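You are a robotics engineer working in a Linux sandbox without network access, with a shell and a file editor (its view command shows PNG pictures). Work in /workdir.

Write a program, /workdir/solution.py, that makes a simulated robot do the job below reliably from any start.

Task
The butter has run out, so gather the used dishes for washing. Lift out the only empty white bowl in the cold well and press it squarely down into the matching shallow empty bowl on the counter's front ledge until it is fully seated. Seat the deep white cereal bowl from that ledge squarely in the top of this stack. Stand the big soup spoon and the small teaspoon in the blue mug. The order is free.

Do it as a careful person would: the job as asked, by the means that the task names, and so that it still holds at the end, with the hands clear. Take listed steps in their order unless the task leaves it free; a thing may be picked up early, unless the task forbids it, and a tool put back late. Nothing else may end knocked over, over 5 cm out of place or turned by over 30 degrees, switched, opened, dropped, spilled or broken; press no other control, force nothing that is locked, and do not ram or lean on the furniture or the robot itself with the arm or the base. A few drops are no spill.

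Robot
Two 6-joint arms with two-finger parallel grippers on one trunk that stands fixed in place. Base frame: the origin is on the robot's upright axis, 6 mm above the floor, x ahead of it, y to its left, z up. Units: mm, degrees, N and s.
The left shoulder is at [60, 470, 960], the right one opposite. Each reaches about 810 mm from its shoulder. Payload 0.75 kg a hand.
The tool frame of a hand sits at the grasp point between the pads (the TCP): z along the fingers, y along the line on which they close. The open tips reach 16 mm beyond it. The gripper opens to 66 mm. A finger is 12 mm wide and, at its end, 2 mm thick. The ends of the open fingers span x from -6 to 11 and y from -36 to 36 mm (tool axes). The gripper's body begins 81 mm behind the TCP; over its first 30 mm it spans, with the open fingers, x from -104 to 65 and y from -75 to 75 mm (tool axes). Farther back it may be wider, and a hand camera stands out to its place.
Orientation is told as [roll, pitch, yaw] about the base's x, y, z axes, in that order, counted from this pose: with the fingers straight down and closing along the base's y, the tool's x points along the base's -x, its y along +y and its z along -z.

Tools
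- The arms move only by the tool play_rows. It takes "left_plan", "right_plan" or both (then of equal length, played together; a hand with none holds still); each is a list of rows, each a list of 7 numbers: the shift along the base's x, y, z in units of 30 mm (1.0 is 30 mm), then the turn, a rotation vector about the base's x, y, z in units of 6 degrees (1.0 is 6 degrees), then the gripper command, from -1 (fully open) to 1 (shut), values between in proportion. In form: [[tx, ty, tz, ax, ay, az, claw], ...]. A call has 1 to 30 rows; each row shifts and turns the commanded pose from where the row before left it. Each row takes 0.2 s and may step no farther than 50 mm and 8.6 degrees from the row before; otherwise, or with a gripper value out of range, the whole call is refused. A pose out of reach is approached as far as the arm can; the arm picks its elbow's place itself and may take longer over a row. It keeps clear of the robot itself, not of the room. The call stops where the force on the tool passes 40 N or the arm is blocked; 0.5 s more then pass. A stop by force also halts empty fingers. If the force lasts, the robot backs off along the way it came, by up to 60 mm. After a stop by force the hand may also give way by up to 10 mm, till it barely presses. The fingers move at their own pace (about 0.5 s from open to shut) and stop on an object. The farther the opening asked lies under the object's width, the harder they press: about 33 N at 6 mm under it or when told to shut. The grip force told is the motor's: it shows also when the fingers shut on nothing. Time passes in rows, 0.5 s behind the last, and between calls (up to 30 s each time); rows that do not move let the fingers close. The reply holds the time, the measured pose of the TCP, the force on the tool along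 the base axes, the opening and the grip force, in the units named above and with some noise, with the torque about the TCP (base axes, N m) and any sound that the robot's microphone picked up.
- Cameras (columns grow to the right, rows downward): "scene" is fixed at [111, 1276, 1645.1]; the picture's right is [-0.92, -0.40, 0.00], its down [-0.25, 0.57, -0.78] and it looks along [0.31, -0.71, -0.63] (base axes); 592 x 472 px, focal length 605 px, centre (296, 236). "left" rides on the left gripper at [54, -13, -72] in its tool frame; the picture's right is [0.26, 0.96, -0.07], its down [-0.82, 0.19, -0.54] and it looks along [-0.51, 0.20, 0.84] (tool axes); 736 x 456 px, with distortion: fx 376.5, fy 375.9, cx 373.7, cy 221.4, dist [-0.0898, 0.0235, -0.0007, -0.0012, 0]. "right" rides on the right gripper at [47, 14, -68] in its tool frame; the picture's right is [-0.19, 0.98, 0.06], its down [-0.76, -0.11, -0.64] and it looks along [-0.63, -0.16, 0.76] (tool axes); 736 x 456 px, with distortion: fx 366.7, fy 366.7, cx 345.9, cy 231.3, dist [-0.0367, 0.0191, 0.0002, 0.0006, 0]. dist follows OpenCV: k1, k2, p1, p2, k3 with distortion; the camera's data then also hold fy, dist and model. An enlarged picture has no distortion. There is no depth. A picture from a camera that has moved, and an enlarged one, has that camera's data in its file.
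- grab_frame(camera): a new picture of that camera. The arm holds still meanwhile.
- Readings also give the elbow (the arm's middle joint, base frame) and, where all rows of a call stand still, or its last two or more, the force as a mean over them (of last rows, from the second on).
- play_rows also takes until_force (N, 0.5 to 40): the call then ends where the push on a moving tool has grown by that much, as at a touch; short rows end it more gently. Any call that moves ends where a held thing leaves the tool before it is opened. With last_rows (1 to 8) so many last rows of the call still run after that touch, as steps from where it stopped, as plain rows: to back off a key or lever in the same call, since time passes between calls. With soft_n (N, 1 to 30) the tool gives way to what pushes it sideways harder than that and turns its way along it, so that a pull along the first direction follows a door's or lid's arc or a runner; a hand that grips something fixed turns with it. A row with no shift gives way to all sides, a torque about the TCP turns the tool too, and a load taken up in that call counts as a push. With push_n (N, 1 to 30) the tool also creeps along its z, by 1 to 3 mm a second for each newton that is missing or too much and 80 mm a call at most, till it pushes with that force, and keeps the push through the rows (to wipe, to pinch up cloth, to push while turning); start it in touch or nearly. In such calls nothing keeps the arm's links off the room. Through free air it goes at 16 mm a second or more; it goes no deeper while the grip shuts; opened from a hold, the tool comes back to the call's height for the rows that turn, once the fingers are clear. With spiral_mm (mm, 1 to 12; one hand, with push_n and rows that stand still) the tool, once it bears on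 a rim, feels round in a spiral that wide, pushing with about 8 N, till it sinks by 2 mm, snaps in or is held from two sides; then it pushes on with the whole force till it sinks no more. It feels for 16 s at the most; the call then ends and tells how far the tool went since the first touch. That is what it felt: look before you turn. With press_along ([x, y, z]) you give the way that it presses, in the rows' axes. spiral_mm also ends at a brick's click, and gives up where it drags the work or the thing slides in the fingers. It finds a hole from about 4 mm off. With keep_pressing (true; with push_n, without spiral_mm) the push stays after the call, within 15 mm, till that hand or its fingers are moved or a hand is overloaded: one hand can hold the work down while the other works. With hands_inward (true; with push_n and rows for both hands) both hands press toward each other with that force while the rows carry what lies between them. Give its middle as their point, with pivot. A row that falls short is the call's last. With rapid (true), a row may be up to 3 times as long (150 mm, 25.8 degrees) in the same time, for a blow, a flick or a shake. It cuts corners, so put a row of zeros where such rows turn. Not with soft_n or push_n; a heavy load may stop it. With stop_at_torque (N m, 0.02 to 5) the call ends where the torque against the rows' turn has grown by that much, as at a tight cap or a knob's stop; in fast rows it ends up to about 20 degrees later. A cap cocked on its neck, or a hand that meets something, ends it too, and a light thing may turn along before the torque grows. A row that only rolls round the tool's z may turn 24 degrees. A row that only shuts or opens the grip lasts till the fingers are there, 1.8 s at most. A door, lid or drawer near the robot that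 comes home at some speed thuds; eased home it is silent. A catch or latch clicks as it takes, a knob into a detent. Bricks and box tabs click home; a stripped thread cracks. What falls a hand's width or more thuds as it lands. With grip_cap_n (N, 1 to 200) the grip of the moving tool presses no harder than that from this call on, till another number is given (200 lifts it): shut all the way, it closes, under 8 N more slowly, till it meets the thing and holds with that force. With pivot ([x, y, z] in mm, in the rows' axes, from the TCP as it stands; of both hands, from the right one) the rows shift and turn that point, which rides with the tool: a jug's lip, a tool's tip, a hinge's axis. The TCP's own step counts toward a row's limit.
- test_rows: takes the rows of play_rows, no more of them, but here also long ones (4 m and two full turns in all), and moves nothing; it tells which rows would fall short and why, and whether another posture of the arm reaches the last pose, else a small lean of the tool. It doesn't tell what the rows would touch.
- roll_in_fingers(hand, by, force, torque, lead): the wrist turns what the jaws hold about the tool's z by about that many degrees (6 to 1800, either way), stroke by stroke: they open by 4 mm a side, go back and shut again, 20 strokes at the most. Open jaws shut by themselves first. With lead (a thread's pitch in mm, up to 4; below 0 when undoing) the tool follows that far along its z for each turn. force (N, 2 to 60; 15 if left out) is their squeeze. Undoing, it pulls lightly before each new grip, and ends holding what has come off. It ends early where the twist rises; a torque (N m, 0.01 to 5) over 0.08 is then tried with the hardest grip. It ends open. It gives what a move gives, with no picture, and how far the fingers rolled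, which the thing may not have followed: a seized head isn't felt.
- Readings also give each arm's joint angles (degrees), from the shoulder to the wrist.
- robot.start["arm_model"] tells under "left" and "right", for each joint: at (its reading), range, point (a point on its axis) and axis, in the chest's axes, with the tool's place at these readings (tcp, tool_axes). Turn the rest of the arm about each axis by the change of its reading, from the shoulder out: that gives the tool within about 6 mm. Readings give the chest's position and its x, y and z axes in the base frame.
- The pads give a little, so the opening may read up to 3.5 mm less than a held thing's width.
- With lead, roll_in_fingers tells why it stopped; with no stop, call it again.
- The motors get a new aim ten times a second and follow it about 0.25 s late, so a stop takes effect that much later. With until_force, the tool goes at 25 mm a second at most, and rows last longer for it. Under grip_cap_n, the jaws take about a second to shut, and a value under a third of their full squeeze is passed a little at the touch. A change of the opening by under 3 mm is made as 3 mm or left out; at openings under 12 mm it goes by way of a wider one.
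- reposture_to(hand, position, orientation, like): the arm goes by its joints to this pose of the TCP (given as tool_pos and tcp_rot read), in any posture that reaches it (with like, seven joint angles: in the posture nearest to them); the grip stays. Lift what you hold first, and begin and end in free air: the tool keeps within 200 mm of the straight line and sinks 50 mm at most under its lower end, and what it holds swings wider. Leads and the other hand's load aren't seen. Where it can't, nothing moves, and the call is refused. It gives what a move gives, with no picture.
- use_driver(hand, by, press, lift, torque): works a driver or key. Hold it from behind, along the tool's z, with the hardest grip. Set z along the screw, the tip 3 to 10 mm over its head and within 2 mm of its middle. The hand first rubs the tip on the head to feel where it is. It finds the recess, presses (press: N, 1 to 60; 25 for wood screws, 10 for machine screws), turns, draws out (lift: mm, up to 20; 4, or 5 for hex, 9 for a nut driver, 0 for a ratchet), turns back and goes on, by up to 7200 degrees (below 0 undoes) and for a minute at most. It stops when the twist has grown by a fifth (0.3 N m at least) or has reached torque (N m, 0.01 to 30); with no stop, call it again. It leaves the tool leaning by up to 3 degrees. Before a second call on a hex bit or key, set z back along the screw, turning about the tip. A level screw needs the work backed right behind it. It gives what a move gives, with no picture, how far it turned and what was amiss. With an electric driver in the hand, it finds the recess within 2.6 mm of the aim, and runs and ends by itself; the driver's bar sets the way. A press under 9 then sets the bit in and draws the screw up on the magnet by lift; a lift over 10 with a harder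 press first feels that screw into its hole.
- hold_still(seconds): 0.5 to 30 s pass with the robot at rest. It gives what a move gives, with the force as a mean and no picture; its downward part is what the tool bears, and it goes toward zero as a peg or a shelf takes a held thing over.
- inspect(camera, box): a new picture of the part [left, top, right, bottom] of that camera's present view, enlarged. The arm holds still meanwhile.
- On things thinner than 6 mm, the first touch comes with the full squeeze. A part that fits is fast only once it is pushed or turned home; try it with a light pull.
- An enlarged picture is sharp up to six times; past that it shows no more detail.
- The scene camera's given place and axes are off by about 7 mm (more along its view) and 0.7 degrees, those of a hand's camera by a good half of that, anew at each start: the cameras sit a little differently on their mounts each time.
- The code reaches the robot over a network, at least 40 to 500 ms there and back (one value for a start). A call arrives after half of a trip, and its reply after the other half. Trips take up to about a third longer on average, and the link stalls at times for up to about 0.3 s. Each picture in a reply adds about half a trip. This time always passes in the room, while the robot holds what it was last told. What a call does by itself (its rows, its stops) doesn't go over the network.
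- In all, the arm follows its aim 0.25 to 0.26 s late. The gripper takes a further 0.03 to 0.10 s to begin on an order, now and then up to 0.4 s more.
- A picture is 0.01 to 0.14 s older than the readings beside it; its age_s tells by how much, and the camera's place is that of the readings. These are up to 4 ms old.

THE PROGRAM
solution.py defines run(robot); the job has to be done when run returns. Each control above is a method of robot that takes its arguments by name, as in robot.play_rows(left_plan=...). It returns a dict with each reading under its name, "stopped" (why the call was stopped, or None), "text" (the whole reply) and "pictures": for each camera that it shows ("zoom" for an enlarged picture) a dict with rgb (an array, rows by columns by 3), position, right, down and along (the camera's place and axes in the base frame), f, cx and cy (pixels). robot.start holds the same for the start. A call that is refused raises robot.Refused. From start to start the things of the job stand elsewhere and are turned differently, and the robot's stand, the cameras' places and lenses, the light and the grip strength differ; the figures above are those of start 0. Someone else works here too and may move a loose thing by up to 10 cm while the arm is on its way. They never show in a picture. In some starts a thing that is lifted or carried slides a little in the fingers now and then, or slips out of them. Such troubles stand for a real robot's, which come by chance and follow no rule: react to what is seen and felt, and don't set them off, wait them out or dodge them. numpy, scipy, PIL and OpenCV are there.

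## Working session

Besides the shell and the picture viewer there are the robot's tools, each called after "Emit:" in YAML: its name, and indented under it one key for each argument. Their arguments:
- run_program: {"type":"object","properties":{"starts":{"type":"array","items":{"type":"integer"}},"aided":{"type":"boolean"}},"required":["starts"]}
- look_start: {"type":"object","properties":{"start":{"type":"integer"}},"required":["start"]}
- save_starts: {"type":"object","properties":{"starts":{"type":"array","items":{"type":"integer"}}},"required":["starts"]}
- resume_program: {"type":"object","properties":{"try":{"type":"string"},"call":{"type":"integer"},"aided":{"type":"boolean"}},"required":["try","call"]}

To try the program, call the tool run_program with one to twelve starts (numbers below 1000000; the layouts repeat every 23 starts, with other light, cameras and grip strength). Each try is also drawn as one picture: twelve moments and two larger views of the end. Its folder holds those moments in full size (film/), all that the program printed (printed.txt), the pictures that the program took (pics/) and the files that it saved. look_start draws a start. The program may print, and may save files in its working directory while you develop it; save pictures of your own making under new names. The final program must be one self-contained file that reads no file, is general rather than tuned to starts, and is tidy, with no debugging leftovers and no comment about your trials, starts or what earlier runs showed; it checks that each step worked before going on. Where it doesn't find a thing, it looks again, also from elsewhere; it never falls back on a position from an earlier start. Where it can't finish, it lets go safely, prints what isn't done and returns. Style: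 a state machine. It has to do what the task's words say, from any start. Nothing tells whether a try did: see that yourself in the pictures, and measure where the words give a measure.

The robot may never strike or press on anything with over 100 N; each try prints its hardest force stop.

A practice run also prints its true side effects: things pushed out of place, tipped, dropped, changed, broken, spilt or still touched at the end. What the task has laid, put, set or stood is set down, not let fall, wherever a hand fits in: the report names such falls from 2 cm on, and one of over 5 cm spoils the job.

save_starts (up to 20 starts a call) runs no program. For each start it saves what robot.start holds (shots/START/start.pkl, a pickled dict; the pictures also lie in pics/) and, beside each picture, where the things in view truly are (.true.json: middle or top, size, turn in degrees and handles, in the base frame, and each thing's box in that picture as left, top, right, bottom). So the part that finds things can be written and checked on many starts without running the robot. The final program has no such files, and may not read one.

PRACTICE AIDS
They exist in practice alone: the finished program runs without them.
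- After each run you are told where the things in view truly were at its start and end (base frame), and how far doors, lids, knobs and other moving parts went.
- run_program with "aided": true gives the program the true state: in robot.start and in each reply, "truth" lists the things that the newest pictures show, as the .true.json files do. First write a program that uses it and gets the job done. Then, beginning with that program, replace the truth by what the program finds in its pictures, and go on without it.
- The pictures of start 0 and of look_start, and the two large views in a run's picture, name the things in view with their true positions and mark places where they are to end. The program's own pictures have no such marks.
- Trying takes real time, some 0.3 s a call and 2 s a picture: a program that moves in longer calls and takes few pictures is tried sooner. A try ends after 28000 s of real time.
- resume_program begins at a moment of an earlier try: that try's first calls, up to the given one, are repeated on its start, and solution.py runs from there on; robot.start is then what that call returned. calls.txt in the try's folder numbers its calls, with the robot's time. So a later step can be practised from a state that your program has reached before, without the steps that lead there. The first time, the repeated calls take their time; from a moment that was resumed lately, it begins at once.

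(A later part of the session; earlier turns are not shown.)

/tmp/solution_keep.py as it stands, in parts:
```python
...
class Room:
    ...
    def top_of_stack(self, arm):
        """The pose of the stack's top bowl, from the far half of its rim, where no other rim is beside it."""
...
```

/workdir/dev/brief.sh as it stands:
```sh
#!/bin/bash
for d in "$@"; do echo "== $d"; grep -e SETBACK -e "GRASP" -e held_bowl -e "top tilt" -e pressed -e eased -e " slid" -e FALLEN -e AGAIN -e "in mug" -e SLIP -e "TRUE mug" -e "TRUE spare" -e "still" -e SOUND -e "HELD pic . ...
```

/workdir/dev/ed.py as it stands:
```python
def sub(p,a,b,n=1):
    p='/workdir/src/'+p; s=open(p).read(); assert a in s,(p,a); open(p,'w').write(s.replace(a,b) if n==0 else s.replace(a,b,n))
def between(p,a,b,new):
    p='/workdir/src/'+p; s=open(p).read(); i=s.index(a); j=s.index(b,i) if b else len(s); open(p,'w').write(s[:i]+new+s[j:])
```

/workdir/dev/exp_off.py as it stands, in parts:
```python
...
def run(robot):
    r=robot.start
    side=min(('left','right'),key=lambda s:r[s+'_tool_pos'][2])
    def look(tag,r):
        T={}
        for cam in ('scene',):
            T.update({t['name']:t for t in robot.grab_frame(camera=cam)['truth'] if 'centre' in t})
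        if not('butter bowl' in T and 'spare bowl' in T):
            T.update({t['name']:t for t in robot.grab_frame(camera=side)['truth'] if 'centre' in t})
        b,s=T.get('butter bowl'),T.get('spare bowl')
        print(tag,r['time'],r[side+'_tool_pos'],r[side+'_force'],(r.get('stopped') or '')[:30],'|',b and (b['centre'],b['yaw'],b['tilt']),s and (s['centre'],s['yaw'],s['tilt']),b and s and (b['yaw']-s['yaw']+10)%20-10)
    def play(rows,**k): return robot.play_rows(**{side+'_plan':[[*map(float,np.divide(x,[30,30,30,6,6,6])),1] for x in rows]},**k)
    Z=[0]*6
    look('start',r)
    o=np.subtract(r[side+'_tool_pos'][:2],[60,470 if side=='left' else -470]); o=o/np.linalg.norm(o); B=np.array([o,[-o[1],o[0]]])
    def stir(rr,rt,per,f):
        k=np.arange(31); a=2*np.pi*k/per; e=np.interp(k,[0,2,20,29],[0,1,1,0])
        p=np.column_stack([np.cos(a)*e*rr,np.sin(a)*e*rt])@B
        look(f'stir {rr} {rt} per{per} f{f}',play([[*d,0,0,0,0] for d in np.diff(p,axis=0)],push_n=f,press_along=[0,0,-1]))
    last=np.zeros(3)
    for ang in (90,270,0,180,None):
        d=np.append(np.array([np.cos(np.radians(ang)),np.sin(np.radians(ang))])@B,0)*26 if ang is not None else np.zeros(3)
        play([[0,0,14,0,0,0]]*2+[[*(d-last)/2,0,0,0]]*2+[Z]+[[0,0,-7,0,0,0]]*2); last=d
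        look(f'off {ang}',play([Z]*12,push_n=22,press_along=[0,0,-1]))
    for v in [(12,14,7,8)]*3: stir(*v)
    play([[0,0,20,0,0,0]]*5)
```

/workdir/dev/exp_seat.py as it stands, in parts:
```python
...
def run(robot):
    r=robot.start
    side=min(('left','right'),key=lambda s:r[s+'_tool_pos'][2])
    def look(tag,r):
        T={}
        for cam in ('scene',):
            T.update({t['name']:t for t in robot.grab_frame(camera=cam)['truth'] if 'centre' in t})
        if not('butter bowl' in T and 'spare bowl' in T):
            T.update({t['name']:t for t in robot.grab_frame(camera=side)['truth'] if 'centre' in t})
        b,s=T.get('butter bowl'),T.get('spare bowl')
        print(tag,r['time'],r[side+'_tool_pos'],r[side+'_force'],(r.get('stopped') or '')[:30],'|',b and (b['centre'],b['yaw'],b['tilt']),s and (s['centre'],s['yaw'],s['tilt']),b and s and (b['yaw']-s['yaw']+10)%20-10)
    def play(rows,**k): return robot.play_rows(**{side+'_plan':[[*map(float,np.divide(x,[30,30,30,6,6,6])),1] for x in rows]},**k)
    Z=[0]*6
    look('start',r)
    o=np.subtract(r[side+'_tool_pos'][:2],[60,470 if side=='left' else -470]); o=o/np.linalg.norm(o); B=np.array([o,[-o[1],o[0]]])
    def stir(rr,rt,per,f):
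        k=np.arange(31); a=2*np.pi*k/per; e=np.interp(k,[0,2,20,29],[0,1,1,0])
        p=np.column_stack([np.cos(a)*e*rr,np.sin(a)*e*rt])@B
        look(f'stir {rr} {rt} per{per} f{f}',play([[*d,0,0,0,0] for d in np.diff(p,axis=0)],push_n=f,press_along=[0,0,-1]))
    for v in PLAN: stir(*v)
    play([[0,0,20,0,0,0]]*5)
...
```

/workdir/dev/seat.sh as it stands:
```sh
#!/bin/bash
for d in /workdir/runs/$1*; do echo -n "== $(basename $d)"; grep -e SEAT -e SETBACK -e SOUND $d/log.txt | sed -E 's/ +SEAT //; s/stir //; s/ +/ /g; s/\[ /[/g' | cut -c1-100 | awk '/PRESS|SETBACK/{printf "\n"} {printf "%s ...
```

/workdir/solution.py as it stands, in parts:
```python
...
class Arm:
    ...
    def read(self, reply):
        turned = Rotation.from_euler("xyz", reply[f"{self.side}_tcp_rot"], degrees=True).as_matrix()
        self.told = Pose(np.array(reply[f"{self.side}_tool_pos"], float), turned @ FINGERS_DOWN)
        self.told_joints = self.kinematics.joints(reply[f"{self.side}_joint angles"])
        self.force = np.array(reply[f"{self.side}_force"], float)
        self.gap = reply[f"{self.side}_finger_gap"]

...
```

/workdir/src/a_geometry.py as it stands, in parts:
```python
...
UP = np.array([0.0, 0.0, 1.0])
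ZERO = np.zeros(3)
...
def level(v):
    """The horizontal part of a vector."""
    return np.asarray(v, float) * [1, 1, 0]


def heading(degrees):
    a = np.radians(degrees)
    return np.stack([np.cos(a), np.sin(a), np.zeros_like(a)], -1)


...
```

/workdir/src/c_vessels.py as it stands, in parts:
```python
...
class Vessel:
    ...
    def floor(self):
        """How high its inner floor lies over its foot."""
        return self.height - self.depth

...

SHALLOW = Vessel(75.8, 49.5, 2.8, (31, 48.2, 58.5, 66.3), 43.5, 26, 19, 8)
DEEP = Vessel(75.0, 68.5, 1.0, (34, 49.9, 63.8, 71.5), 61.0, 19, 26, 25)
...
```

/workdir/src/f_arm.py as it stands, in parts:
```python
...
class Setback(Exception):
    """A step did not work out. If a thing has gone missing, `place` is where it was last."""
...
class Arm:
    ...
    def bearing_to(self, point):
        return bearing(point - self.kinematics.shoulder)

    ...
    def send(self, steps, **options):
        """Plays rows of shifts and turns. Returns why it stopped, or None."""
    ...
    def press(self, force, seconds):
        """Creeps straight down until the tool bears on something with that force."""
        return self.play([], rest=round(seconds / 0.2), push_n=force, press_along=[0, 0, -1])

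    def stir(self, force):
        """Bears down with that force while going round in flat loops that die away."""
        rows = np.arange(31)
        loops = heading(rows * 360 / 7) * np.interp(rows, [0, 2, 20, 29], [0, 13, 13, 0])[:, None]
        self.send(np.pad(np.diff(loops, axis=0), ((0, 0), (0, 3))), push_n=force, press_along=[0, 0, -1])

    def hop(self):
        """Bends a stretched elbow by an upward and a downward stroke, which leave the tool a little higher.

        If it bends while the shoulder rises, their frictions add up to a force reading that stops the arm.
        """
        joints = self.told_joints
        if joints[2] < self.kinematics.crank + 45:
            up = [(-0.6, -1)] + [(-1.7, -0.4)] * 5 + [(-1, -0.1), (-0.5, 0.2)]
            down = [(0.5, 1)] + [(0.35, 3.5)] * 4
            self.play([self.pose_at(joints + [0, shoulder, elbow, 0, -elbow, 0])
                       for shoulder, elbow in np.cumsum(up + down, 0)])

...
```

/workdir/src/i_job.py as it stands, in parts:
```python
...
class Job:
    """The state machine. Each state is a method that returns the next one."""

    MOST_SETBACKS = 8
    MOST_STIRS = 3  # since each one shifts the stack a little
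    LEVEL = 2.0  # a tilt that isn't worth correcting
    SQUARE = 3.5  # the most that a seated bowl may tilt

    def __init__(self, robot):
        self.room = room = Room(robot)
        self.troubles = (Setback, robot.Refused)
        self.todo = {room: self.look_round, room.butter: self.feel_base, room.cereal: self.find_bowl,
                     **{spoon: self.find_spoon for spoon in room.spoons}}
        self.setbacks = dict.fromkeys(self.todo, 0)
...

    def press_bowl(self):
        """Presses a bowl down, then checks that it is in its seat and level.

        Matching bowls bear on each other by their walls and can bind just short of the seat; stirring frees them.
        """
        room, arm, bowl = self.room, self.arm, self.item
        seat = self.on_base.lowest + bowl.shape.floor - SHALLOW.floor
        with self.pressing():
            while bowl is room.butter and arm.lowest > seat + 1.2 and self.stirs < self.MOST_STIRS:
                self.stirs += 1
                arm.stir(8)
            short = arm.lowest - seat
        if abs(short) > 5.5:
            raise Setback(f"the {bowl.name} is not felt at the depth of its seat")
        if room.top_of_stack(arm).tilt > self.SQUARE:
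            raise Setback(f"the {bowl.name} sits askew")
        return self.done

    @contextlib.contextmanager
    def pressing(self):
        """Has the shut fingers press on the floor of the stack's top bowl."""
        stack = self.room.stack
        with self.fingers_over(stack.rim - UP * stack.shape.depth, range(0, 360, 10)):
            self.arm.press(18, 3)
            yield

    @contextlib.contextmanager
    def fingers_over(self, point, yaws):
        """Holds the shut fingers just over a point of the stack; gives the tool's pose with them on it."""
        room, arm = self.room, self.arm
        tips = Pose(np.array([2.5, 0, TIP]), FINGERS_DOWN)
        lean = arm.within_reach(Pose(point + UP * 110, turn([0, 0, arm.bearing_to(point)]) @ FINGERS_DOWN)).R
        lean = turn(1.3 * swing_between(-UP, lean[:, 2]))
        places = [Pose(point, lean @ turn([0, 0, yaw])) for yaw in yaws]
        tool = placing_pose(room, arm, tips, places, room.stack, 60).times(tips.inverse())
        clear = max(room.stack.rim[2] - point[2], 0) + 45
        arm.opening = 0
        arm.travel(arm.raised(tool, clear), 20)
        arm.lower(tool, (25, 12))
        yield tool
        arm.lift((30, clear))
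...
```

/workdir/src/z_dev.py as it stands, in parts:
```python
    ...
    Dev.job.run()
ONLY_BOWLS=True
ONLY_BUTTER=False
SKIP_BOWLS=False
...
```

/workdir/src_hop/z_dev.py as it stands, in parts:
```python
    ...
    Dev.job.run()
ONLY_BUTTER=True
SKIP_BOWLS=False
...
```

```bash
cd /workdir && cp solution_049.py solution.py; dev/seat.sh 063 | sed -E 's/PRESS //; s/lean/L/; s/th-?[0-9]*\/-1[0-9]*t0 //' | cut -c1-260; dev/brief.sh 063_start145 063_start78| cut -c1-700
```

```text
== 063_start142
b L1 z-1.2 F25 q6 -12 base[500 294]y-97; 
b L1 z10.4 F23 q6 -13 th-8/11t0 base[488 295]y-98; z10.3 F25 q6 -13 th-8/11t0 base[492 294]y-98; z10.6 F24 q6 -13 th-8/11t0 base[499 292]y-98; z10.3 F24 q6 -13 th-7/11t0 base[504 290]y-99; 
c L1 z18.6 F25 q6 -3 th-6/11t1 C[0 0 15]t1 base[504 290]y-99; 
== 063_start145
b L1 z-0.9 F23 q6 16 base[460 -340]y-15; 
b L1 z8.8 F25 q6 17 th0/9t0 base[460 -340]y-15; 
c L1 z17.0 F23 q6 17 th0/9t0 C[0 1 15]t0 base[460 -340]y-15; 
== 063_start151
b L1 z-1.4 F23 q6 0 base[442 135]y-86; 
b L3 z11.0 F21 q6 -0 th-7/11t1 base[443 135]y-86; z9.7 F22 q6 -0 th-2/9t0 base[446 134]y-85; z9.0 F22 q6 -0 th0/8t0 base[449 136]y-84; 
c L2 z17.0 F24 q6 0 th0/8t0 C[1 -1 16]t0 base[449 136]y-84; 
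== 063_start157
b L1 z0.0 F25 q6 -22 base[518 607]y-78; 
b L1 z8.9 F25 q6 -22 th0/9t1 base[520 605]y-77; 
c L1 z17.2 F25 q6 -22 th0/9t1 C[0 0 16]t1 base[520 605]y-77; 
== 063_start69
b L1 z-0.8 F25 q6 -48 base[418 620]y-54; 
b L1 z9.1 F24 q6 42 th1/9t1 base[413 622]y-51; 
c L1 z17.4 F23 q6 42 th0/9t1 C[1 0 15]t1 base[413 622]y-51; 
== 063_start75
b L1 z0.9 F24 q6 -36 base[450 -391]y177; 
b L1 z9.8 F25 q6 -37 th-1/10t2 base[452 -393]y176; z8.9 F16 q6 -37 th0/8t0 base[457 -395]y177; 
c L1 z16.9 F25 q6 -37 th0/9t0 C[1 -1 15]t0 base[457 -394]y177; 
== 063_start78
b L1 z-0.9 F24 q6 27 base[562 470]y-86; 
SETBACK Setback('the left hand has lost its hold'); 
b L1 z8.7 F23 q6 26 th0/8t0 base[559 469]y-89; 
c L2 z17.0 F24 q6 26 th0/8t0 C[0 0 16]t0 base[559 469]y-89; 
== 063_start96
b L1 z-1.1 F26 q6 8 base[500 294]y-97; 
b L1 z10.4 F25 q6 8 th-6/11t1 base[496 298]y-96; z9.0 F24 q6 8 th0/9t0 base[498 296]y-97; 
c L2 z16.8 F26 q6 8 th0/9t0 C[1 0 15]t0 base[498 296]y-97; 
== 063_start145
 top tilt [ 0.1 -0.1] true None; pressed 18 at 134.2;
 GRASP right 23 clear 31 [ 666.8 -336.5 819.7] turns [-15.7 -19.7] ; eased -2.5 [-11.2 -3.2 3. ];  [ -9.2 -10.4 1.3] tilt 0.5 3; held_bowl (([-5.4, 3.7, 9.6]), (2.8)) ; top tilt [-2.6 -0.7] true 0; eased 0.5 [4.4 1. 8.9]; top tilt [-2.1 -1. ] true 0; eased -0.6 [9.6 2.7 9.8]; top tilt [-2.2 -0.9] true 0; eased 0.4 [4.6 1. 6.3]; pressed 18 at -0.3; top tilt [-2.4 -0.7] true 0;
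 GRASP right 32 clear 37 [412. -72.4 968.3] turns [ 0. -0.] ; eased -2.6 [19.4 29.3 4.9];  [ 8. 1.6 -1.3] tilt 0.3 0; held_bowl (([-2.2, 3.9, 1.8]), (0.2)) ; top tilt [-0.9 1.4] true 0; pressed 18 at 1.2; top tilt [-2.1 0.9] true 0;
== 063_start78
 top tilt [-0.1 -0.2] true None; pressed 18 at 134.2;
 GRASP left -11 clear 2 [769.8 558. 819. ] turns [ 42.7 -14.4] ; eased -4.3 [-28. -3.3 6.1]; gap 0.0 SLIP;
SETBACK Setback('the left hand has lost its hold');
 GRASP left -11 clear 2 [769.8 558. 819. ] turns [ 42.7 -14.4] ; FALLEN True [755.9 510.7 820.9] 1.6 {'name': 'butter bowl', 'centre': [754.0, 511.0, 794.0], 'size': [147.0, ;
 GRASP left -11 clear 2 [769.8 558. 819. ] turns [ 42.7 -14.4] ; ERR shal1 [ 1.7 -0.8 4.7] cere1 [ 2.2 -0.2 5.2] butt3 [ 2.7 -1.1 4. ] FALLEN centre [756.3 510.7 797.3] tilt ;
 GRASP left -6 clear 3 [755.4 435.3 815.4] turns [-30.8 9.3] ; eased -4.4 [-29.2 1.5 4.2];  [ 0.6 6.1 -6.4] tilt 0.2 2; held_bowl (([-0.3, -3.5, 4.7]), (1.9)) ; base moved [-3. -1. 0.] yaw -89.0 tilt 0; top tilt [3.6 1.6] true 4; eased -0.1 [ 2.7 -0.7 6.1]; top tilt [ 0.5 -0.1] true 1; pressed 18 at -1.4; top tilt [-0. -0.3] true 0;
 GRASP left 32 clear 37 [565. 695.7 966.8] turns [ 0. -0.] ; eased -1.7 [16.7 9. 4.8];  [ 0. 0.4 -6.1] tilt 0.2 2; held_bowl (([-3.2, -3.2, 2. ]), (2.6)) ; top tilt [0.2 0.2] true 0; pressed 18 at 0.7; top tilt [0.1 0.3] true 0;
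```

```bash
cd /workdir && grep "'push_n': 18" runs/063_start142/log.txt | cut -c1-120; python - <<'E'
s=open('dev/exp_seat.py').read()
a=s.index("    for v in PLAN")
s=s[:a]+'''    last=np.zeros(3)
    for ang,e,n in PLAN:
        d=np.append(np.array([np.cos(np.radians(ang)),np.sin(np.radians(ang))])@B,0)*e
        play([[0,0,20,0,0,0]]*2+[[*(d-last)/2,0,0,0]]*2+[Z]+[[0,0,-8,0,0,0]]*2); last=d
        look(f'off {ang} {e}',play([Z]*15,push_n=18,press_along=[0,0,-1]))
        for _ in range(n): stir(13,13,7,8)
    play([[0,0,20,0,0,0]]*5)
PLAN=[(90,24,2),(270,24,1),(0,0,1)]
'''
s=s.replace("r[side+'_tool_pos'],r[side+'_force'],","r[side+'_tool_pos'],r[side+'_force'][2],")
open('dev/exp_off.py','w').write(s)
E
cp dev/exp_off.py solution.py; grep -n "" runs/063_start142/calls.txt | sed -n '60,72p' | tr '\n' ';'
```

```text
     play 25 l 0 {'push_n': 18, 'press_along': [0, 0, -1]} at [500.2 288.5 930.5] err   F [ 4.9 -1.4 25. ] bend 67 gap 0
     play 83 l 0 {'push_n': 18, 'press_along': [0, 0, -1]} at [489.4 290.6 943.2] err   F [ 4.2 -2.4 23.2] bend 69 gap 0
     play 126 l 0 {'push_n': 18, 'press_along': [0, 0, -1]} at [507.5 283.  950.9] err   F [ 8.  -4.1 25.3] bend 62 gap 
60:60 95.0 s play_rows;61:61 95.1 s grab_frame;62:62 97.8 s play_rows;63:63 98.8 s play_rows;64:64 99.6 s play_rows;65:65 100.4 s play_rows;66:66 101.2 s play_rows;67:67 102.0 s play_rows;68:68 102.8 s play_rows;69:69 103.6 s play_rows;70:70 104.4 s play_rows;71:71 105.2 s play_rows;72:72 106.0 s play_rows;
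```

Emit:
resume_program:
  try: "063_start142"
  call: 82
  aided: true

```text
start 142: the program ran to its end; ended at 169 s after 19 calls; force stops 1, the hardest at 40 N; side effects: none; picture: runs/064_start142/film.png
truly, at the start (base frame, mm): butter bowl middle [715.0, 315.0, 800.0], turned -91.0 degrees; spare bowl top [500.0, 294.0, 915.0], turned -97.0 degrees; cereal bowl middle [518.0, 474.0, 943.0], turned 100.0 degrees; butter bowl top [715.0, 315.0, 781.0], turned -91.0 degrees; soup spoon middle [368.0, 107.0, 919.0], turned 78.0 degrees; mug top [523.0, 62.0, 916.0], turned 82.0 degrees; teaspoon middle [543.0, -170.0, 917.0], turned 108.0 degrees; spare bowl middle [500.0, 294.0, 934.0], turned -97.0 degrees; mug middle [525.0, 80.0, 957.0], turned 82.0 degrees; fridge switch middle [318.0, 93.0, 802.0], turned to 10.0 degrees (shut -10.0, open 10.0); glass cupboard drawer middle [486.0, -531.0, 789.0], slid to 0.0 (shut 0.0, open 475.0); cold well thermostat middle [343.0, 527.0, 800.0], turned to -25.0 degrees (shut -75.0, open 75.0)
truly, at the end (base frame, mm): butter bowl middle [513.0, 280.0, 943.0], turned -18.0 degrees; spare bowl top [514.0, 280.0, 915.0], turned -98.0 degrees; cereal bowl middle [518.0, 474.0, 943.0], turned 100.0 degrees; butter bowl top [513.0, 280.0, 924.0], turned -18.0 degrees; soup spoon middle [368.0, 107.0, 919.0], turned 78.0 degrees; mug top [523.0, 62.0, 916.0], turned 82.0 degrees; teaspoon middle [543.0, -170.0, 917.0], turned 108.0 degrees; spare bowl middle [514.0, 280.0, 934.0], turned -98.0 degrees; mug middle [525.0, 80.0, 957.0], turned 82.0 degrees; foil lid middle [674.0, 198.0, 835.0], its own corners [[655.0, 219.0, 828.0], [657.0, 174.0, 825.0], [693.0, 178.0, 841.0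], [689.0, 221.0, 844.0]], 100% lying open; cream cheese portion middle [677.0, 199.0, 827.0], turned -85.0 degrees; foil lid middle [673.0, 168.0, 841.0], its own corners [[648.0, 169.0, 826.0], [663.0, 152.0, 865.0], [697.0, 168.0, 856.0], [682.0, 184.0, 819.0]], 64% lying open; cream cheese portion middle [675.0, 162.0, 837.0], turned -48.0 degrees; foil lid middle [650.0, 128.0, 837.0], its own corners [[621.0, 126.0, 839.0], [657.0, 99.0, 846.0], [679.0, 130.0, 835.0], [643.0, 155.0, 829.0]], 100% lying open; cream cheese portion middle [693.0, 194.0, 805.0], turned -83.0 degrees; foil lid middle [680.0, 128.0, 838.0], its own corners [[668.0, 114.0, 860.0], [695.0, 150.0, 854.0], [692.0, 142.0, 815.0], [666.0, 108.0, 823.0]], 22% lying open
truly, parts that move: fridge switch turns from -10 (shut) to 10 (open) degrees: 10 at the start, 10 to 10 on the way, 10 at the end; glass cupboard drawer slides from 0 (shut) to 475 (open) mm: 0 at the start, 0 to 0 on the way, 0 at the end; cold well thermostat turns from -75 (shut) to 75 (open) degrees: -25 at the start, -25 to -25 on the way, -25 at the end; cooling switch turns from -10 (shut) to 10 (open) degrees: 10 at the start, 10 to 10 on the way, 10 at the end; canopy light switch turns from -10 (shut) to 10 (open) degrees: 10 at the start, 10 to 10 on the way, 10 at the end
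start 123.0 [492.5, 294.2, 942.3] 22.3  | ([489.0, 295.0, 945.0], -26.0, 0) ([488.0, 295.0, 934.0], -98.0, 0) -8.0
off 90 24 128.8 [500.6, 316.6, 942.4] 24.1  | ([489.0, 295.0, 945.0], -26.0, 0) ([488.0, 295.0, 934.0], -98.0, 0) -8.0
stir 13 13 per7 f8 135.5 [502.4, 314.1, 942.1] 22.8  | ([497.0, 292.0, 945.0], -23.0, 1) ([497.0, 293.0, 934.0], -97.0, 0) -6.0
stir 13 13 per7 f8 142.2 [501.6, 315.9, 940.2] 19.8  | ([504.0, 290.0, 944.0], -17.0, 3) ([504.0, 293.0, 934.0], -97.0, 0) 0.0
off 270 24 148.0 [484.6, 274.2, 940.5] 24.2  | ([505.0, 292.0, 943.0], -17.0, 1) ([504.0, 293.0, 934.0], -97.0, 0) 0.0
stir 13 13 per7 f8 154.7 [484.1, 271.1, 940.1] 22.4  | ([507.0, 284.0, 943.0], -17.0, 2) ([506.0, 283.0, 934.0], -97.0, 0) 0.0
off 0 0 160.4 [493.2, 294.3, 940.2] 25.2  | ([506.0, 283.0, 943.0], -17.0, 0) ([506.0, 283.0, 934.0], -97.0, 0) 0.0
stir 13 13 per7 f8 167.2 [494.1, 293.3, 940.3] 23.7  | ([516.0, 278.0, 943.0], -18.0, 0) ([516.0, 278.0, 934.0], -98.0, 0) 0.0
```

```bash
cd /workdir && dev/brief.sh 063_start142 | cut -c1-900; grep -A14 "STATE nest_bowl butter" runs/063_start142/log.txt | cut -c1-150
```

```text
== 063_start142
 top tilt [ 0.1 -0.1] true None; pressed 18 at 133.9;
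 GRASP left 13 clear 12 [712.8 384.5 822. ] turns [ 9.6 10.2] ; eased -4.9 [12.6 -1. 2.9]; gap 7.5 ;  [ 9.6 -5.8 -5.9] tilt 0.5 7; held_bowl (([-2.7, 2.4, 2. ]), (6.6)) ; base moved [-12. 1. 0.] yaw -98.0 tilt 0; top tilt [6.8 0.5] true 6; eased 0.6 [ 2.8 -1.7 7.9]; top tilt [ 0.3 -0.6] true 1; pressed 18 at 1.9; base moved [ 4. -1. 0.] yaw -98.0 tilt 0; base moved [ 7. -2. 0.] yaw -98.0 tilt 0; base moved [ 5. -2. 0.] yaw -99.0 tilt 0; top tilt [-0.1 -0. ] true 0;
 GRASP left 33 clear 39 [551.1 529.8 970.8] turns [ 0. -0.] ; eased -5.6 [30.6 6.6 5.4];  [-4.4 -6.8 -2.4] tilt 0.0 1; held_bowl (([ 3.7, 3.9, -0.3]), (1.6)) ; top tilt [-0.3 -0.6] true 1; pressed 18 at 0.6; top tilt [-0.6 -0.2] true 1;
STATE nest_bowl butter bowl call 48 t 75.6 cpu 9
     play 49 l 2  at [ 436.9  323.1 1010.6] err [ 0.5  0.4 -3.8] [0.5 0.4 0.1] F [ 13.9 -10.4  -0.1] bend 102 gap 4.6 
     play 50 l 1  at [ 436.6  322.9 1002. ] err [0.1 0.3 2.5] [-0.3 -0.3 -0.1] F [ 6.1 -5.7  2.4] bend 104 gap 4.6 
     play 51 l 1  at [436.7 324.4 988.5] err [0.2 1.7 1.1] [ 0.1 -0.3  0.4] F [2.7 0.  5. ] bend 106 gap 4.6 
     play 52 l 1  at [435.3 322.7 978.9] err [-1.1  0.1 -0.6] [ 0.2 -0.1 -0.4] F [ 2.  -1.3  5.2] bend 107 gap 4.6 
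     play 53 l 1  at [437.1 321.3 973.3] err [ 0.6 -1.3 -0.1] [-0.3 -0.   0.1] F [ 2.8 -1.7  5.7] bend 107 gap 4.6 
     play 54 l 1  at [436.6 321.8 971.3] err [ 0.2 -0.9  1.8] [-0.3 -0.2  0.1] F [ 1.2 -2.5  6.1] bend 107 gap 4.6 
     play 55 l 0  at [437.4 322.5 971.8] err   F [-0.5 -0.1  4.6] bend 107 gap 14.2 
     play 56 l 9  at [ 406.6  317.9 1007.5] err [-2.   0.2 -4.9] [ 0.1  0.8 -0.2] F [  0.3   0.6 -10.2] bend 107 gap 14.8 
     play 57 l 5  at [ 406.2  317.6 1057.3] err [-0.4 -0.3 -0.2] [-0.2 -0.1 -0.1] F [ 0.3  0.7 -9.9] bend 99 gap 14.8 
STATE square_bowl butter bowl call 57 t 87.2 cpu 9
     play 58 l 20  at [ 301.4  469.6 1163.9] err [ 1.4 -0.4  3.9] [-0.5 -0.4  0.1] F [ -1.5  -1.8 -10.5] bend 78 gap 14.8 
  TRUE butter bowl [484.0, 296.0, 946.0] moved [-15.  -7. -59.] yaw -28.0 tilt 6 z [912.0, 981.0]
  TRUE spare bowl [488.0, 295.0, 934.0] moved [-12.   1.   0.] yaw -98.0 tilt 0 z [909.0, 959.0]
     play 60 l 7  at [ 381.6  346.8 1143.8] err [-0.  -0.8  0.5] [-0.   0.2 -0.1] F [-7.4  2.5 -5.8] bend 75 gap 66.1 
```

```bash
cd /workdir && sed -i 's/^PLAN=.*/PLAN=[(180,24,3),(0,0,0)]/' dev/exp_off.py && cp dev/exp_off.py solution.py
```

```text
(no output)
```

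Emit:
resume_program:
  try: "063_start142"
  call: 82
  aided: true

```text
start 142: the program ran to its end; ended at 156 s after 14 calls; force stops 0; side effects: none; picture: runs/065_start142/film.png
truly, at the start (base frame, mm): butter bowl middle [715.0, 315.0, 800.0], turned -91.0 degrees; spare bowl top [500.0, 294.0, 915.0], turned -97.0 degrees; cereal bowl middle [518.0, 474.0, 943.0], turned 100.0 degrees; butter bowl top [715.0, 315.0, 781.0], turned -91.0 degrees; soup spoon middle [368.0, 107.0, 919.0], turned 78.0 degrees; mug top [523.0, 62.0, 916.0], turned 82.0 degrees; teaspoon middle [543.0, -170.0, 917.0], turned 108.0 degrees; spare bowl middle [500.0, 294.0, 934.0], turned -97.0 degrees; mug middle [525.0, 80.0, 957.0], turned 82.0 degrees; fridge switch middle [318.0, 93.0, 802.0], turned to 10.0 degrees (shut -10.0, open 10.0); glass cupboard drawer middle [486.0, -531.0, 789.0], slid to 0.0 (shut 0.0, open 475.0); cold well thermostat middle [343.0, 527.0, 800.0], turned to -25.0 degrees (shut -75.0, open 75.0)
truly, at the end (base frame, mm): butter bowl middle [492.0, 290.0, 943.0], turned -25.0 degrees; spare bowl top [492.0, 290.0, 915.0], turned -105.0 degrees; cereal bowl middle [518.0, 474.0, 943.0], turned 100.0 degrees; butter bowl top [492.0, 290.0, 924.0], turned -25.0 degrees; soup spoon middle [368.0, 107.0, 919.0], turned 78.0 degrees; mug top [523.0, 62.0, 916.0], turned 82.0 degrees; teaspoon middle [543.0, -170.0, 917.0], turned 108.0 degrees; spare bowl middle [492.0, 290.0, 934.0], turned -105.0 degrees; mug middle [525.0, 80.0, 957.0], turned 82.0 degrees; foil lid middle [674.0, 198.0, 835.0], its own corners [[655.0, 219.0, 828.0], [657.0, 174.0, 825.0], [693.0, 178.0, 841.0], [689.0, 221.0, 844.0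]], 100% lying open; cream cheese portion middle [677.0, 199.0, 827.0], turned -85.0 degrees; cream cheese portion middle [675.0, 162.0, 837.0], turned -48.0 degrees; foil lid middle [650.0, 128.0, 837.0], its own corners [[621.0, 126.0, 839.0], [657.0, 99.0, 846.0], [679.0, 130.0, 835.0], [643.0, 155.0, 829.0]], 100% lying open; cream cheese portion middle [693.0, 194.0, 805.0], turned -83.0 degrees; cream cheese portion middle [686.0, 124.0, 838.0], turned 53.0 degrees; foil lid middle [723.0, 189.0, 829.0], its own corners [[694.0, 193.0, 828.0], [724.0, 161.0, 817.0], [751.0, 186.0, 829.0], [721.0, 216.0, 840.0]], 100% lying open
truly, parts that move: fridge switch turns from -10 (shut) to 10 (open) degrees: 10 at the start, 10 to 10 on the way, 10 at the end; glass cupboard drawer slides from 0 (shut) to 475 (open) mm: 0 at the start, 0 to 0 on the way, 0 at the end; cold well thermostat turns from -75 (shut) to 75 (open) degrees: -25 at the start, -25 to -25 on the way, -25 at the end
start 123.0 [492.5, 294.2, 942.3] 22.3  | ([489.0, 295.0, 945.0], -26.0, 0) ([488.0, 295.0, 934.0], -98.0, 0) -8.0
off 180 24 128.8 [469.5, 304.0, 942.1] 24.7  | ([489.0, 295.0, 945.0], -26.0, 0) ([489.0, 295.0, 934.0], -98.0, 0) -8.0
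stir 13 13 per7 f8 135.5 [470.5, 301.3, 942.0] 22.4  | ([494.0, 291.0, 945.0], -26.0, 1) ([493.0, 291.0, 934.0], -99.0, 0) -7.0
stir 13 13 per7 f8 142.2 [470.8, 301.5, 940.0] 24.3  | ([494.0, 291.0, 944.0], -23.0, 3) ([491.0, 292.0, 934.0], -103.0, 0) 0.0
stir 13 13 per7 f8 149.0 [471.3, 301.6, 940.5] 22.0  | ([495.0, 289.0, 943.0], -24.0, 0) ([495.0, 289.0, 934.0], -104.0, 0) 0.0
off 0 0 154.7 [492.8, 294.2, 940.3] 25.8  | ([493.0, 290.0, 943.0], -25.0, 0) ([492.0, 290.0, 934.0], -105.0, 0) 0.0
```

```bash
cd /workdir && python - <<'E'
import sys; sys.path.insert(0,'dev')
from ed import *
between('f_arm.py','    def stir(','    def hop(','''    def stir(self, force, sense):
        """Bears down with that force while going round, in one sense or the other, in flat loops that die away."""
        rows = np.arange(31)
        loops = heading(sense * rows * 360 / 7) * np.interp(rows, [0, 2, 20, 29], [0, 13, 13, 0])[:, None]
        self.send(np.pad(np.diff(loops, axis=0), ((0, 0), (0, 3))), push_n=force, press_along=[0, 0, -1])

''')
sub('c_vessels.py','43.5, 26, 19, 8)','43.5, 26, 19, 8.5)')
sub('i_job.py','''    MOST_STIRS = 3  # since each one shifts the stack a little
''','''    MOST_STIRS = 2  # since each one shifts the stack a little
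    SEATED = 1.0  # the most that a seated bowl may be felt to stand over its seat
''')
between('i_job.py','    def press_bowl(self):','    @contextlib.contextmanager\n    def fingers_over','''    def press_bowl(self):
        """Presses a bowl down, then checks that it is in its seat and level."""
        room, bowl = self.room, self.item
        with self.pressing():
            short = self.short_of_seat
        if abs(short) > 5.5:
            raise Setback(f"the {bowl.name} is not felt at the depth of its seat")
        if bowl is room.butter and short > self.SEATED:
            print(f"The {bowl.name} binds {short:.1f} mm short of its seat.")
            if self.stirs < self.MOST_STIRS:
                return self.stir_bowl
        if room.top_of_stack(self.arm).tilt > self.SQUARE:
            raise Setback(f"the {bowl.name} sits askew")
        return self.done

    def stir_bowl(self):
        """Works a bowl in that binds on the wall of the matching one, by stirring on the near side of its floor."""
        arm = self.arm
        self.stirs += 1
        with self.pressing(-24 * heading(arm.bearing_to(self.item.rim))):
            for sense in (1, -1, 1, -1):
                arm.stir(8, sense)
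                if self.short_of_seat < self.SEATED:
                    break
        return self.square_bowl

    @property
    def short_of_seat(self):
        """How far the fingertips are over the level that the top bowl's floor has when all are fully seated."""
        return self.arm.lowest - self.on_base.lowest - (self.room.stack.shape.floor - SHALLOW.floor)

    @contextlib.contextmanager
    def pressing(self, aside=ZERO):
        """Has the shut fingers press on the floor of the stack's top bowl."""
        stack = self.room.stack
        with self.fingers_over(stack.rim - UP * stack.shape.depth + aside, range(0, 360, 10)):
            self.arm.press(18, 3)
            yield

''')
sub('z_dev.py','ONLY_BUTTER=False','ONLY_BUTTER=True'); sub('z_dev.py','ONLY_BOWLS=True','ONLY_BOWLS=False')
E
./build.sh
```

```text
2369 solution.py
```

Emit:
run_program:
  starts: [142,119,151,79,156,135]
  aided: true

```text
start 142: the program ran to its end; ended at 135 s after 90 calls; force stops 3, the hardest at 40 N; side effects: none; picture: runs/066_start142/film.png
truly, at the start (base frame, mm): butter bowl middle [715.0, 315.0, 800.0], turned -91.0 degrees; spare bowl top [500.0, 294.0, 915.0], turned -97.0 degrees; cereal bowl middle [518.0, 474.0, 943.0], turned 100.0 degrees; butter bowl top [715.0, 315.0, 781.0], turned -91.0 degrees; soup spoon middle [368.0, 107.0, 919.0], turned 78.0 degrees; mug top [523.0, 62.0, 916.0], turned 82.0 degrees; teaspoon middle [543.0, -170.0, 917.0], turned 108.0 degrees; spare bowl middle [500.0, 294.0, 934.0], turned -97.0 degrees; mug middle [525.0, 80.0, 957.0], turned 82.0 degrees; fridge switch middle [318.0, 93.0, 802.0], turned to 10.0 degrees (shut -10.0, open 10.0); glass cupboard drawer middle [486.0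, -531.0, 789.0], slid to 0.0 (shut 0.0, open 475.0); cold well thermostat middle [343.0, 527.0, 800.0], turned to -25.0 degrees (shut -75.0, open 75.0)
truly, at the end (base frame, mm): butter bowl middle [493.0, 294.0, 943.0], turned -39.0 degrees; cereal bowl middle [518.0, 474.0, 943.0], turned 100.0 degrees; butter bowl top [493.0, 294.0, 924.0], turned -39.0 degrees; soup spoon middle [368.0, 107.0, 919.0], turned 78.0 degrees; mug top [523.0, 62.0, 916.0], turned 82.0 degrees; teaspoon middle [543.0, -170.0, 917.0], turned 108.0 degrees; spare bowl middle [493.0, 294.0, 934.0], turned -99.0 degrees; glass cupboard drawer middle [486.0, -531.0, 789.0], slid to 0.0 (shut 0.0, open 475.0)
truly, parts that move: fridge switch turns from -10 (shut) to 10 (open) degrees: 10 at the start, 10 to 10 on the way, 10 at the end; glass cupboard drawer slides from 0 (shut) to 475 (open) mm: 0 at the start, 0 to 0 on the way, 0 at the end; cold well thermostat turns from -75 (shut) to 75 (open) degrees: -25 at the start, -25 to -25 on the way, -25 at the end
All done.

start 119: the program ran to its end; ended at 167 s after 108 calls; force stops 3, the hardest at 40 N; side effects: none; picture: runs/066_start119/film.png
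truly, at the start (base frame, mm): butter bowl middle [715.0, 315.0, 800.0], turned -91.0 degrees; spare bowl top [500.0, 294.0, 915.0], turned -97.0 degrees; cereal bowl middle [518.0, 474.0, 943.0], turned 100.0 degrees; butter bowl top [715.0, 315.0, 781.0], turned -91.0 degrees; soup spoon middle [368.0, 107.0, 919.0], turned 78.0 degrees; teaspoon middle [543.0, -170.0, 917.0], turned 108.0 degrees; spare bowl middle [500.0, 294.0, 934.0], turned -97.0 degrees; mug middle [525.0, 80.0, 957.0], turned 82.0 degrees; cold well thermostat middle [343.0, 527.0, 800.0], turned to -25.0 degrees (shut -75.0, open 75.0); fridge switch middle [318.0, 93.0, 802.0], turned to 10.0 degrees (shut -10.0, open 10.0); glass cupboard drawer middle [486.0, -531.0, 789.0], slid to 0.0 (shut 0.0, open 475.0); cooling switch middle [356.0, 612.0, 802.0], turned to 10.0 degrees (shut -10.0, open 10.0)
truly, at the end (base frame, mm): butter bowl middle [496.0, 296.0, 943.0], turned -35.0 degrees; spare bowl top [496.0, 295.0, 915.0], turned -95.0 degrees; cereal bowl middle [518.0, 474.0, 943.0], turned 100.0 degrees; butter bowl top [497.0, 296.0, 924.0], turned -35.0 degrees; soup spoon middle [368.0, 107.0, 919.0], turned 78.0 degrees; mug top [523.0, 62.0, 916.0], turned 82.0 degrees; teaspoon middle [543.0, -170.0, 917.0], turned 108.0 degrees; spare bowl middle [496.0, 295.0, 934.0], turned -95.0 degrees; glass cupboard drawer middle [486.0, -531.0, 789.0], slid to 0.0 (shut 0.0, open 475.0)
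truly, parts that move: cold well thermostat turns from -75 (shut) to 75 (open) degrees: -25 at the start, -25 to -25 on the way, -25 at the end; fridge switch turns from -10 (shut) to 10 (open) degrees: 10 at the start, 10 to 10 on the way, 10 at the end; glass cupboard drawer slides from 0 (shut) to 475 (open) mm: 0 at the start, 0 to 0 on the way, 0 at the end; cooling switch turns from -10 (shut) to 10 (open) degrees: 10 at the start, 10 to 10 on the way, 10 at the end
All done.

start 151: the program ran to its end; ended at 200 s after 128 calls; force stops 0; side effects: none; picture: runs/066_start151/film.png
truly, at the start (base frame, mm): butter bowl middle [656.0, 171.0, 784.0], turned -85.0 degrees; spare bowl top [442.0, 135.0, 899.0], turned -86.0 degrees; cereal bowl middle [439.0, 309.0, 927.0], turned 28.0 degrees; butter bowl top [656.0, 171.0, 765.0], turned -85.0 degrees; soup spoon middle [348.0, -107.0, 902.0], turned 179.0 degrees; teaspoon middle [527.0, -257.0, 900.0], turned 94.0 degrees; spare bowl middle [442.0, 135.0, 918.0], turned -86.0 degrees; mug middle [502.0, -82.0, 941.0], turned 180.0 degrees; fridge switch middle [274.0, -82.0, 786.0], turned to 10.0 degrees (shut -10.0, open 10.0); fridge thermostat middle [268.0, -167.0, 783.0], turned to -25.0 degrees (shut -75.0, open 75.0); cold well thermostat middle [262.0, 353.0, 783.0], turned to -25.0 degrees (shut -75.0, open 75.0); foil lid middle [602.0, -19.0, 821.0], its own corners [[574.0, -23.0, 822.0], [612.0, -47.0, 830.0], [630.0, -14.0, 819.0], [593.0, 8.0, 813.0]], 100% lying open; cooling switch middle [268.0, 438.0, 786.0], turned to 10.0 degrees (shut -10.0, open 10.0); foil lid middle [620.0, 54.0, 819.0], its own corners [[599.0, 73.0, 812.0], [605.0, 28.0, 809.0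], [641.0, 35.0, 825.0], [633.0, 78.0, 828.0]], 100% lying open; foil lid middle [621.0, 24.0, 825.0], its own corners [[597.0, 23.0, 809.0], [613.0, 6.0, 849.0], [646.0, 25.0, 840.0], [629.0, 41.0, 802.0]], 64% lying open
truly, at the end (base frame, mm): butter bowl middle [437.0, 135.0, 926.0], turned -35.0 degrees; spare bowl top [437.0, 135.0, 899.0], turned -95.0 degrees; cereal bowl middle [439.0, 309.0, 927.0], turned 28.0 degrees; butter bowl top [437.0, 135.0, 908.0], turned -35.0 degrees; soup spoon middle [348.0, -107.0, 902.0], turned 179.0 degrees; teaspoon middle [527.0, -257.0, 900.0], turned 94.0 degrees; kitchen scale tare button middle [527.0, -507.0, 912.0], slid to -0.0 (shut 0.0, open 2.0); kitchen scale middle [629.0, -507.0, 902.0], turned -122.0 degrees; spare bowl middle [437.0, 135.0, 918.0], turned -95.0 degrees; side plate middle [394.0, 840.0, 934.0], turned -94.0 degrees; side plate middle [394.0, 840.0, 928.0], turned -99.0 degrees; side plate middle [394.0, 840.0, 922.0], turned -87.0 degrees
truly, parts that move: fridge switch turns from -10 (shut) to 10 (open) degrees: 10 at the start, 10 to 10 on the way, 10 at the end; fridge thermostat turns from -75 (shut) to 75 (open) degrees: -25 at the start, -25 to -25 on the way, -25 at the end; cold well thermostat turns from -75 (shut) to 75 (open) degrees: -25 at the start, -25 to -25 on the way, -25 at the end; cooling switch turns from -10 (shut) to 10 (open) degrees: 10 at the start, 10 to 10 on the way, 10 at the end; canopy light switch turns from -10 (shut) to 10 (open) degrees: 10 at the start, 10 to 10 on the way, 10 at the end; kitchen scale tare button slides from 0 (shut) to 2 (open) mm: -0 at the start, -0 to -0 on the way, -0 at the end
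The butter bowl binds 1.6 mm short of its seat.
All done.

start 79: the program ran to its end; ended at 226 s after 131 calls; force stops 1, the hardest at 40 N; side effects: none; picture: runs/066_start79/film.png
truly, at the start (base frame, mm): butter bowl middle [611.0, -325.0, 789.0], turned -96.0 degrees; spare bowl top [402.0, -355.0, 904.0], turned -99.0 degrees; cereal bowl middle [422.0, -171.0, 932.0], turned -127.0 degrees; butter bowl top [611.0, -325.0, 770.0], turned -96.0 degrees; soup spoon middle [416.0, -848.0, 907.0], turned 90.0 degrees; teaspoon middle [312.0, -413.0, 905.0], turned -80.0 degrees; side plate middle [374.0, 311.0, 939.0], turned -41.0 degrees; side plate middle [374.0, 311.0, 932.0], turned -46.0 degrees; spare bowl middle [402.0, -355.0, 923.0], turned -99.0 degrees; side plate middle [374.0, 311.0, 926.0], turned -34.0 degrees; side plate middle [374.0, 311.0, 920.0], turned -34.0 degrees; side plate middle [374.0, 311.0, 914.0], turned -40.0 degrees; side plate middle [374.0, 311.0, 908.0], turned -54.0 degrees; mug middle [317.0, -567.0, 945.0], turned -150.0 degrees; plate cupboard drawer middle [490.0, 401.0, 777.0], slid to 0.0 (shut 0.0, open 475.0); cold well thermostat middle [242.0, -122.0, 788.0], turned to -25.0 degrees (shut -75.0, open 75.0)
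truly, at the end (base frame, mm): butter bowl middle [408.0, -353.0, 931.0], turned -44.0 degrees; spare bowl top [408.0, -353.0, 904.0], turned -104.0 degrees; cereal bowl middle [422.0, -171.0, 932.0], turned -127.0 degrees; butter bowl top [408.0, -353.0, 912.0], turned -44.0 degrees; soup spoon middle [416.0, -848.0, 907.0], turned 90.0 degrees; mug top [332.0, -558.0, 905.0], turned -150.0 degrees; teaspoon middle [312.0, -413.0, 905.0], turned -80.0 degrees; mug middle [317.0, -567.0, 945.0], turned -150.0 degrees; side plate middle [374.0, 311.0, 939.0], turned -41.0 degrees; spare bowl middle [408.0, -353.0, 923.0], turned -104.0 degrees; side plate middle [374.0, 311.0, 932.0], turned -46.0 degrees; side plate middle [374.0, 311.0, 926.0], turned -34.0 degrees; side plate middle [374.0, 311.0, 920.0], turned -34.0 degrees; side plate middle [374.0, 311.0, 914.0], turned -40.0 degrees; side plate middle [374.0, 311.0, 908.0], turned -54.0 degrees; fridge thermostat middle [215.0, -641.0, 788.0], turned to -25.0 degrees (shut -75.0, open 75.0)
truly, parts that move: plate cupboard drawer slides from 0 (shut) to 475 (open) mm: 0 at the start, 0 to 0 on the way, 0 at the end; cold well thermostat turns from -75 (shut) to 75 (open) degrees: -25 at the start, -25 to -25 on the way, -25 at the end; fridge switch turns from -10 (shut) to 10 (open) degrees: 10 at the start, 10 to 10 on the way, 10 at the end; fridge thermostat turns from -75 (shut) to 75 (open) degrees: -25 at the start, -25 to -25 on the way, -25 at the end
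The butter bowl binds 2.4 mm short of its seat.
All done.

start 156: the program ran to its end; ended at 192 s after 106 calls; force stops 0; side effects: none; picture: runs/066_start156/film.png
truly, at the start (base frame, mm): butter bowl middle [636.0, -279.0, 798.0], turned -102.0 degrees; spare bowl top [400.0, -309.0, 913.0], turned -91.0 degrees; cereal bowl middle [446.0, -124.0, 941.0], turned 74.0 degrees; butter bowl top [636.0, -279.0, 779.0], turned -102.0 degrees; soup spoon middle [278.0, -509.0, 916.0], turned 107.0 degrees; mug top [451.0, -500.0, 914.0], turned 156.0 degrees; teaspoon middle [400.0, -704.0, 914.0], turned -57.0 degrees; side plate middle [472.0, 412.0, 948.0], turned -102.0 degrees; side plate middle [472.0, 413.0, 942.0], turned -107.0 degrees; side plate middle [472.0, 413.0, 935.0], turned -95.0 degrees; side plate middle [472.0, 413.0, 929.0], turned -94.0 degrees; side plate middle [472.0, 413.0, 923.0], turned -101.0 degrees; side plate middle [472.0, 413.0, 917.0], turned -114.0 degrees; mug middle [435.0, -492.0, 954.0], turned 156.0 degrees; spare bowl middle [400.0, -309.0, 932.0], turned -91.0 degrees; plate cupboard drawer middle [561.0, 453.0, 787.0], slid to 0.0 (shut 0.0, open 475.0)
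truly, at the end (base frame, mm): butter bowl middle [404.0, -304.0, 940.0], turned 87.0 degrees; spare bowl top [404.0, -304.0, 913.0], turned -93.0 degrees; cereal bowl middle [446.0, -124.0, 941.0], turned 74.0 degrees; butter bowl top [404.0, -304.0, 922.0], turned 87.0 degrees; soup spoon middle [278.0, -509.0, 916.0], turned 107.0 degrees; mug top [451.0, -500.0, 914.0], turned 156.0 degrees; teaspoon middle [400.0, -704.0, 914.0], turned -57.0 degrees; mug middle [435.0, -492.0, 954.0], turned 156.0 degrees; side plate middle [472.0, 412.0, 948.0], turned -102.0 degrees; side plate middle [472.0, 413.0, 942.0], turned -107.0 degrees; side plate middle [472.0, 413.0, 935.0], turned -95.0 degrees; side plate middle [472.0, 413.0, 929.0], turned -94.0 degrees; side plate middle [472.0, 413.0, 923.0], turned -101.0 degrees; spare bowl middle [404.0, -304.0, 932.0], turned -93.0 degrees; side plate middle [472.0, 413.0, 917.0], turned -114.0 degrees; foil lid middle [569.0, -465.0, 834.0], its own corners [[540.0, -466.0, 836.0], [575.0, -495.0, 843.0], [597.0, -464.0, 833.0], [563.0, -438.0, 827.0]], 100% lying open
truly, parts that move: plate cupboard drawer slides from 0 (shut) to 475 (open) mm: 0 at the start, 0 to 0 on the way, 0 at the end
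The butter bowl binds 1.4 mm short of its seat.
All done.

start 135: the program ran to its end; ended at 213 s after 128 calls; force stops 5, the hardest at 40 N; side effects: none; picture: runs/066_start135/film.png
truly, at the start (base frame, mm): butter bowl middle [608.0, 589.0, 799.0], turned -89.0 degrees; spare bowl top [404.0, 543.0, 914.0], turned -87.0 degrees; cereal bowl middle [410.0, 727.0, 942.0], turned 173.0 degrees; butter bowl top [608.0, 589.0, 780.0], turned -89.0 degrees; soup spoon middle [319.0, 357.0, 917.0], turned 73.0 degrees; teaspoon middle [339.0, 189.0, 915.0], turned -95.0 degrees; spare bowl middle [404.0, 543.0, 933.0], turned -87.0 degrees; mug middle [436.0, 314.0, 955.0], turned -108.0 degrees; foil lid middle [572.0, 394.0, 835.0], its own corners [[544.0, 387.0, 837.0], [584.0, 366.0, 844.0], [600.0, 400.0, 834.0], [561.0, 419.0, 827.0]], 100% lying open; foil lid middle [588.0, 437.0, 839.0], its own corners [[564.0, 434.0, 824.0], [581.0, 419.0, 864.0], [613.0, 441.0, 855.0], [595.0, 454.0, 817.0]], 64% lying open; foil lid middle [585.0, 467.0, 833.0], its own corners [[563.0, 485.0, 827.0], [572.0, 440.0, 824.0], [607.0, 450.0, 840.0], [596.0, 492.0, 842.0]], 100% lying open; cream cheese portion middle [592.0, 431.0, 835.0], turned -38.0 degrees; foil lid middle [601.0, 399.0, 836.0], its own corners [[592.0, 383.0, 858.0], [612.0, 423.0, 852.0], [611.0, 415.0, 814.0], [591.0, 377.0, 821.0]], 21% lying open; cream cheese portion middle [609.0, 395.0, 836.0], turned 62.0 degrees; foil lid middle [592.0, 429.0, 819.0], its own corners [[564.0, 421.0, 819.0], [603.0, 405.0, 836.0], [620.0, 437.0, 820.0], [582.0, 451.0, 804.0]], 100% lying open; foil lid middle [628.0, 426.0, 834.0], its own corners [[629.0, 455.0, 833.0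], [612.0, 421.0, 808.0], [627.0, 397.0, 835.0], [644.0, 431.0, 858.0]], 69% lying open
truly, at the end (base frame, mm): butter bowl middle [407.0, 543.0, 941.0], turned -43.0 degrees; spare bowl top [407.0, 543.0, 914.0], turned -83.0 degrees; cereal bowl middle [410.0, 727.0, 942.0], turned 173.0 degrees; butter bowl top [407.0, 543.0, 922.0], turned -43.0 degrees; soup spoon middle [319.0, 357.0, 917.0], turned 73.0 degrees; teaspoon middle [339.0, 189.0, 915.0], turned -95.0 degrees; spare bowl middle [407.0, 543.0, 933.0], turned -83.0 degrees; mug middle [436.0, 314.0, 955.0], turned -108.0 degrees; tumbler middle [574.0, -659.0, 957.0], turned -85.0 degrees; mug middle [651.0, -492.0, 955.0], turned -105.0 degrees; foil lid middle [572.0, 394.0, 835.0], its own corners [[544.0, 387.0, 837.0], [584.0, 366.0, 844.0], [600.0, 400.0, 833.0], [561.0, 419.0, 827.0]], 100% lying open; foil lid middle [588.0, 438.0, 839.0], its own corners [[564.0, 435.0, 824.0], [580.0, 420.0, 863.0], [613.0, 441.0, 854.0], [595.0, 455.0, 817.0]], 66% lying open; foil lid middle [585.0, 467.0, 833.0], its own corners [[563.0, 485.0, 827.0], [572.0, 441.0, 824.0], [607.0, 450.0, 840.0], [596.0, 492.0, 842.0]], 100% lying open; cream cheese portion middle [591.0, 432.0, 835.0], turned -39.0 degrees; cream cheese portion middle [588.0, 469.0, 826.0], turned -76.0 degrees; foil lid middle [601.0, 399.0, 836.0], its own corners [[592.0, 383.0, 858.0], [613.0, 423.0, 852.0], [611.0, 415.0, 814.0], [591.0, 377.0, 821.0]], 21% lying open
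truly, parts that move: kitchen scale tare button slides from 0 (shut) to 2 (open) mm: -0 at the start, -0 to -0 on the way, -0 at the end
Setback: the left hand has lost its hold
The butter bowl binds 1.9 mm short of its seat.
All done.
```

```bash
cd /workdir && cp solution_049.py solution.py; dev/seat.sh 066 | sed -E 's/PRESS //; s/lean/L/; s/th-?[0-9]*\/-1[0-9]*t0 //; s/ F[0-9]+ q6 -?[0-9]+//g' | cut -c1-260
```

```text
== 066_start119
b L1 z-0.6 base[500 294]y-97; 
b L1 z8.5 th0/9t0 base[496 295]y-95; 
== 066_start135
b L1 z-0.2 base[404 543]y-87; 
SETBACK Setback('the left hand has lost its hold'); 
b L1 z10.4 th-5/10t0 base[404 543]y-87; 
b L1 z8.3 th0/8t0 base[404 543]y-87; z8.7 th0/8t0 base[407 543]y-83; 
b L1 z8.8 th0/8t0 base[407 543]y-83; 
== 066_start142
b L1 z-1.1 base[500 294]y-97; 
b L1 z8.6 th0/9t0 base[493 294]y-99; 
== 066_start151
b L1 z-1.9 base[442 135]y-86; 
b L1 z10.1 th-3/10t2 base[436 140]y-87; 
b L1 z9.3 th-2/9t0 base[436 140]y-87; z8.5 th0/9t0 base[437 135]y-95; 
b L2 z8.7 th0/9t0 base[437 135]y-95; 
== 066_start156
b L1 z-1.3 base[400 -309]y-91; 
b L1 z9.9 th-4/10t1 base[397 -308]y-92; 
b L1 z9.3 th-4/10t1 base[397 -308]y-92; z8.2 th0/9t1 base[405 -304]y-92; 
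b L1 z8.5 th0/8t0 base[404 -304]y-93; 
== 066_start79
b L1 z1.0 base[402 -354]y-99; 
b L1 z10.9 th-9/10t1 base[402 -354]y-99; 
b L1 z10.4 th-9/10t1 base[402 -354]y-99; z10.7 th-9/10t1 base[407 -353]y-99; z9.9 th-5/10t2 base[410 -351]y-103; z7.9 th0/10t5 base[408 -353]y-103; 
b L1 z8.8 th0/8t1 base[408 -353]y-104; 
```

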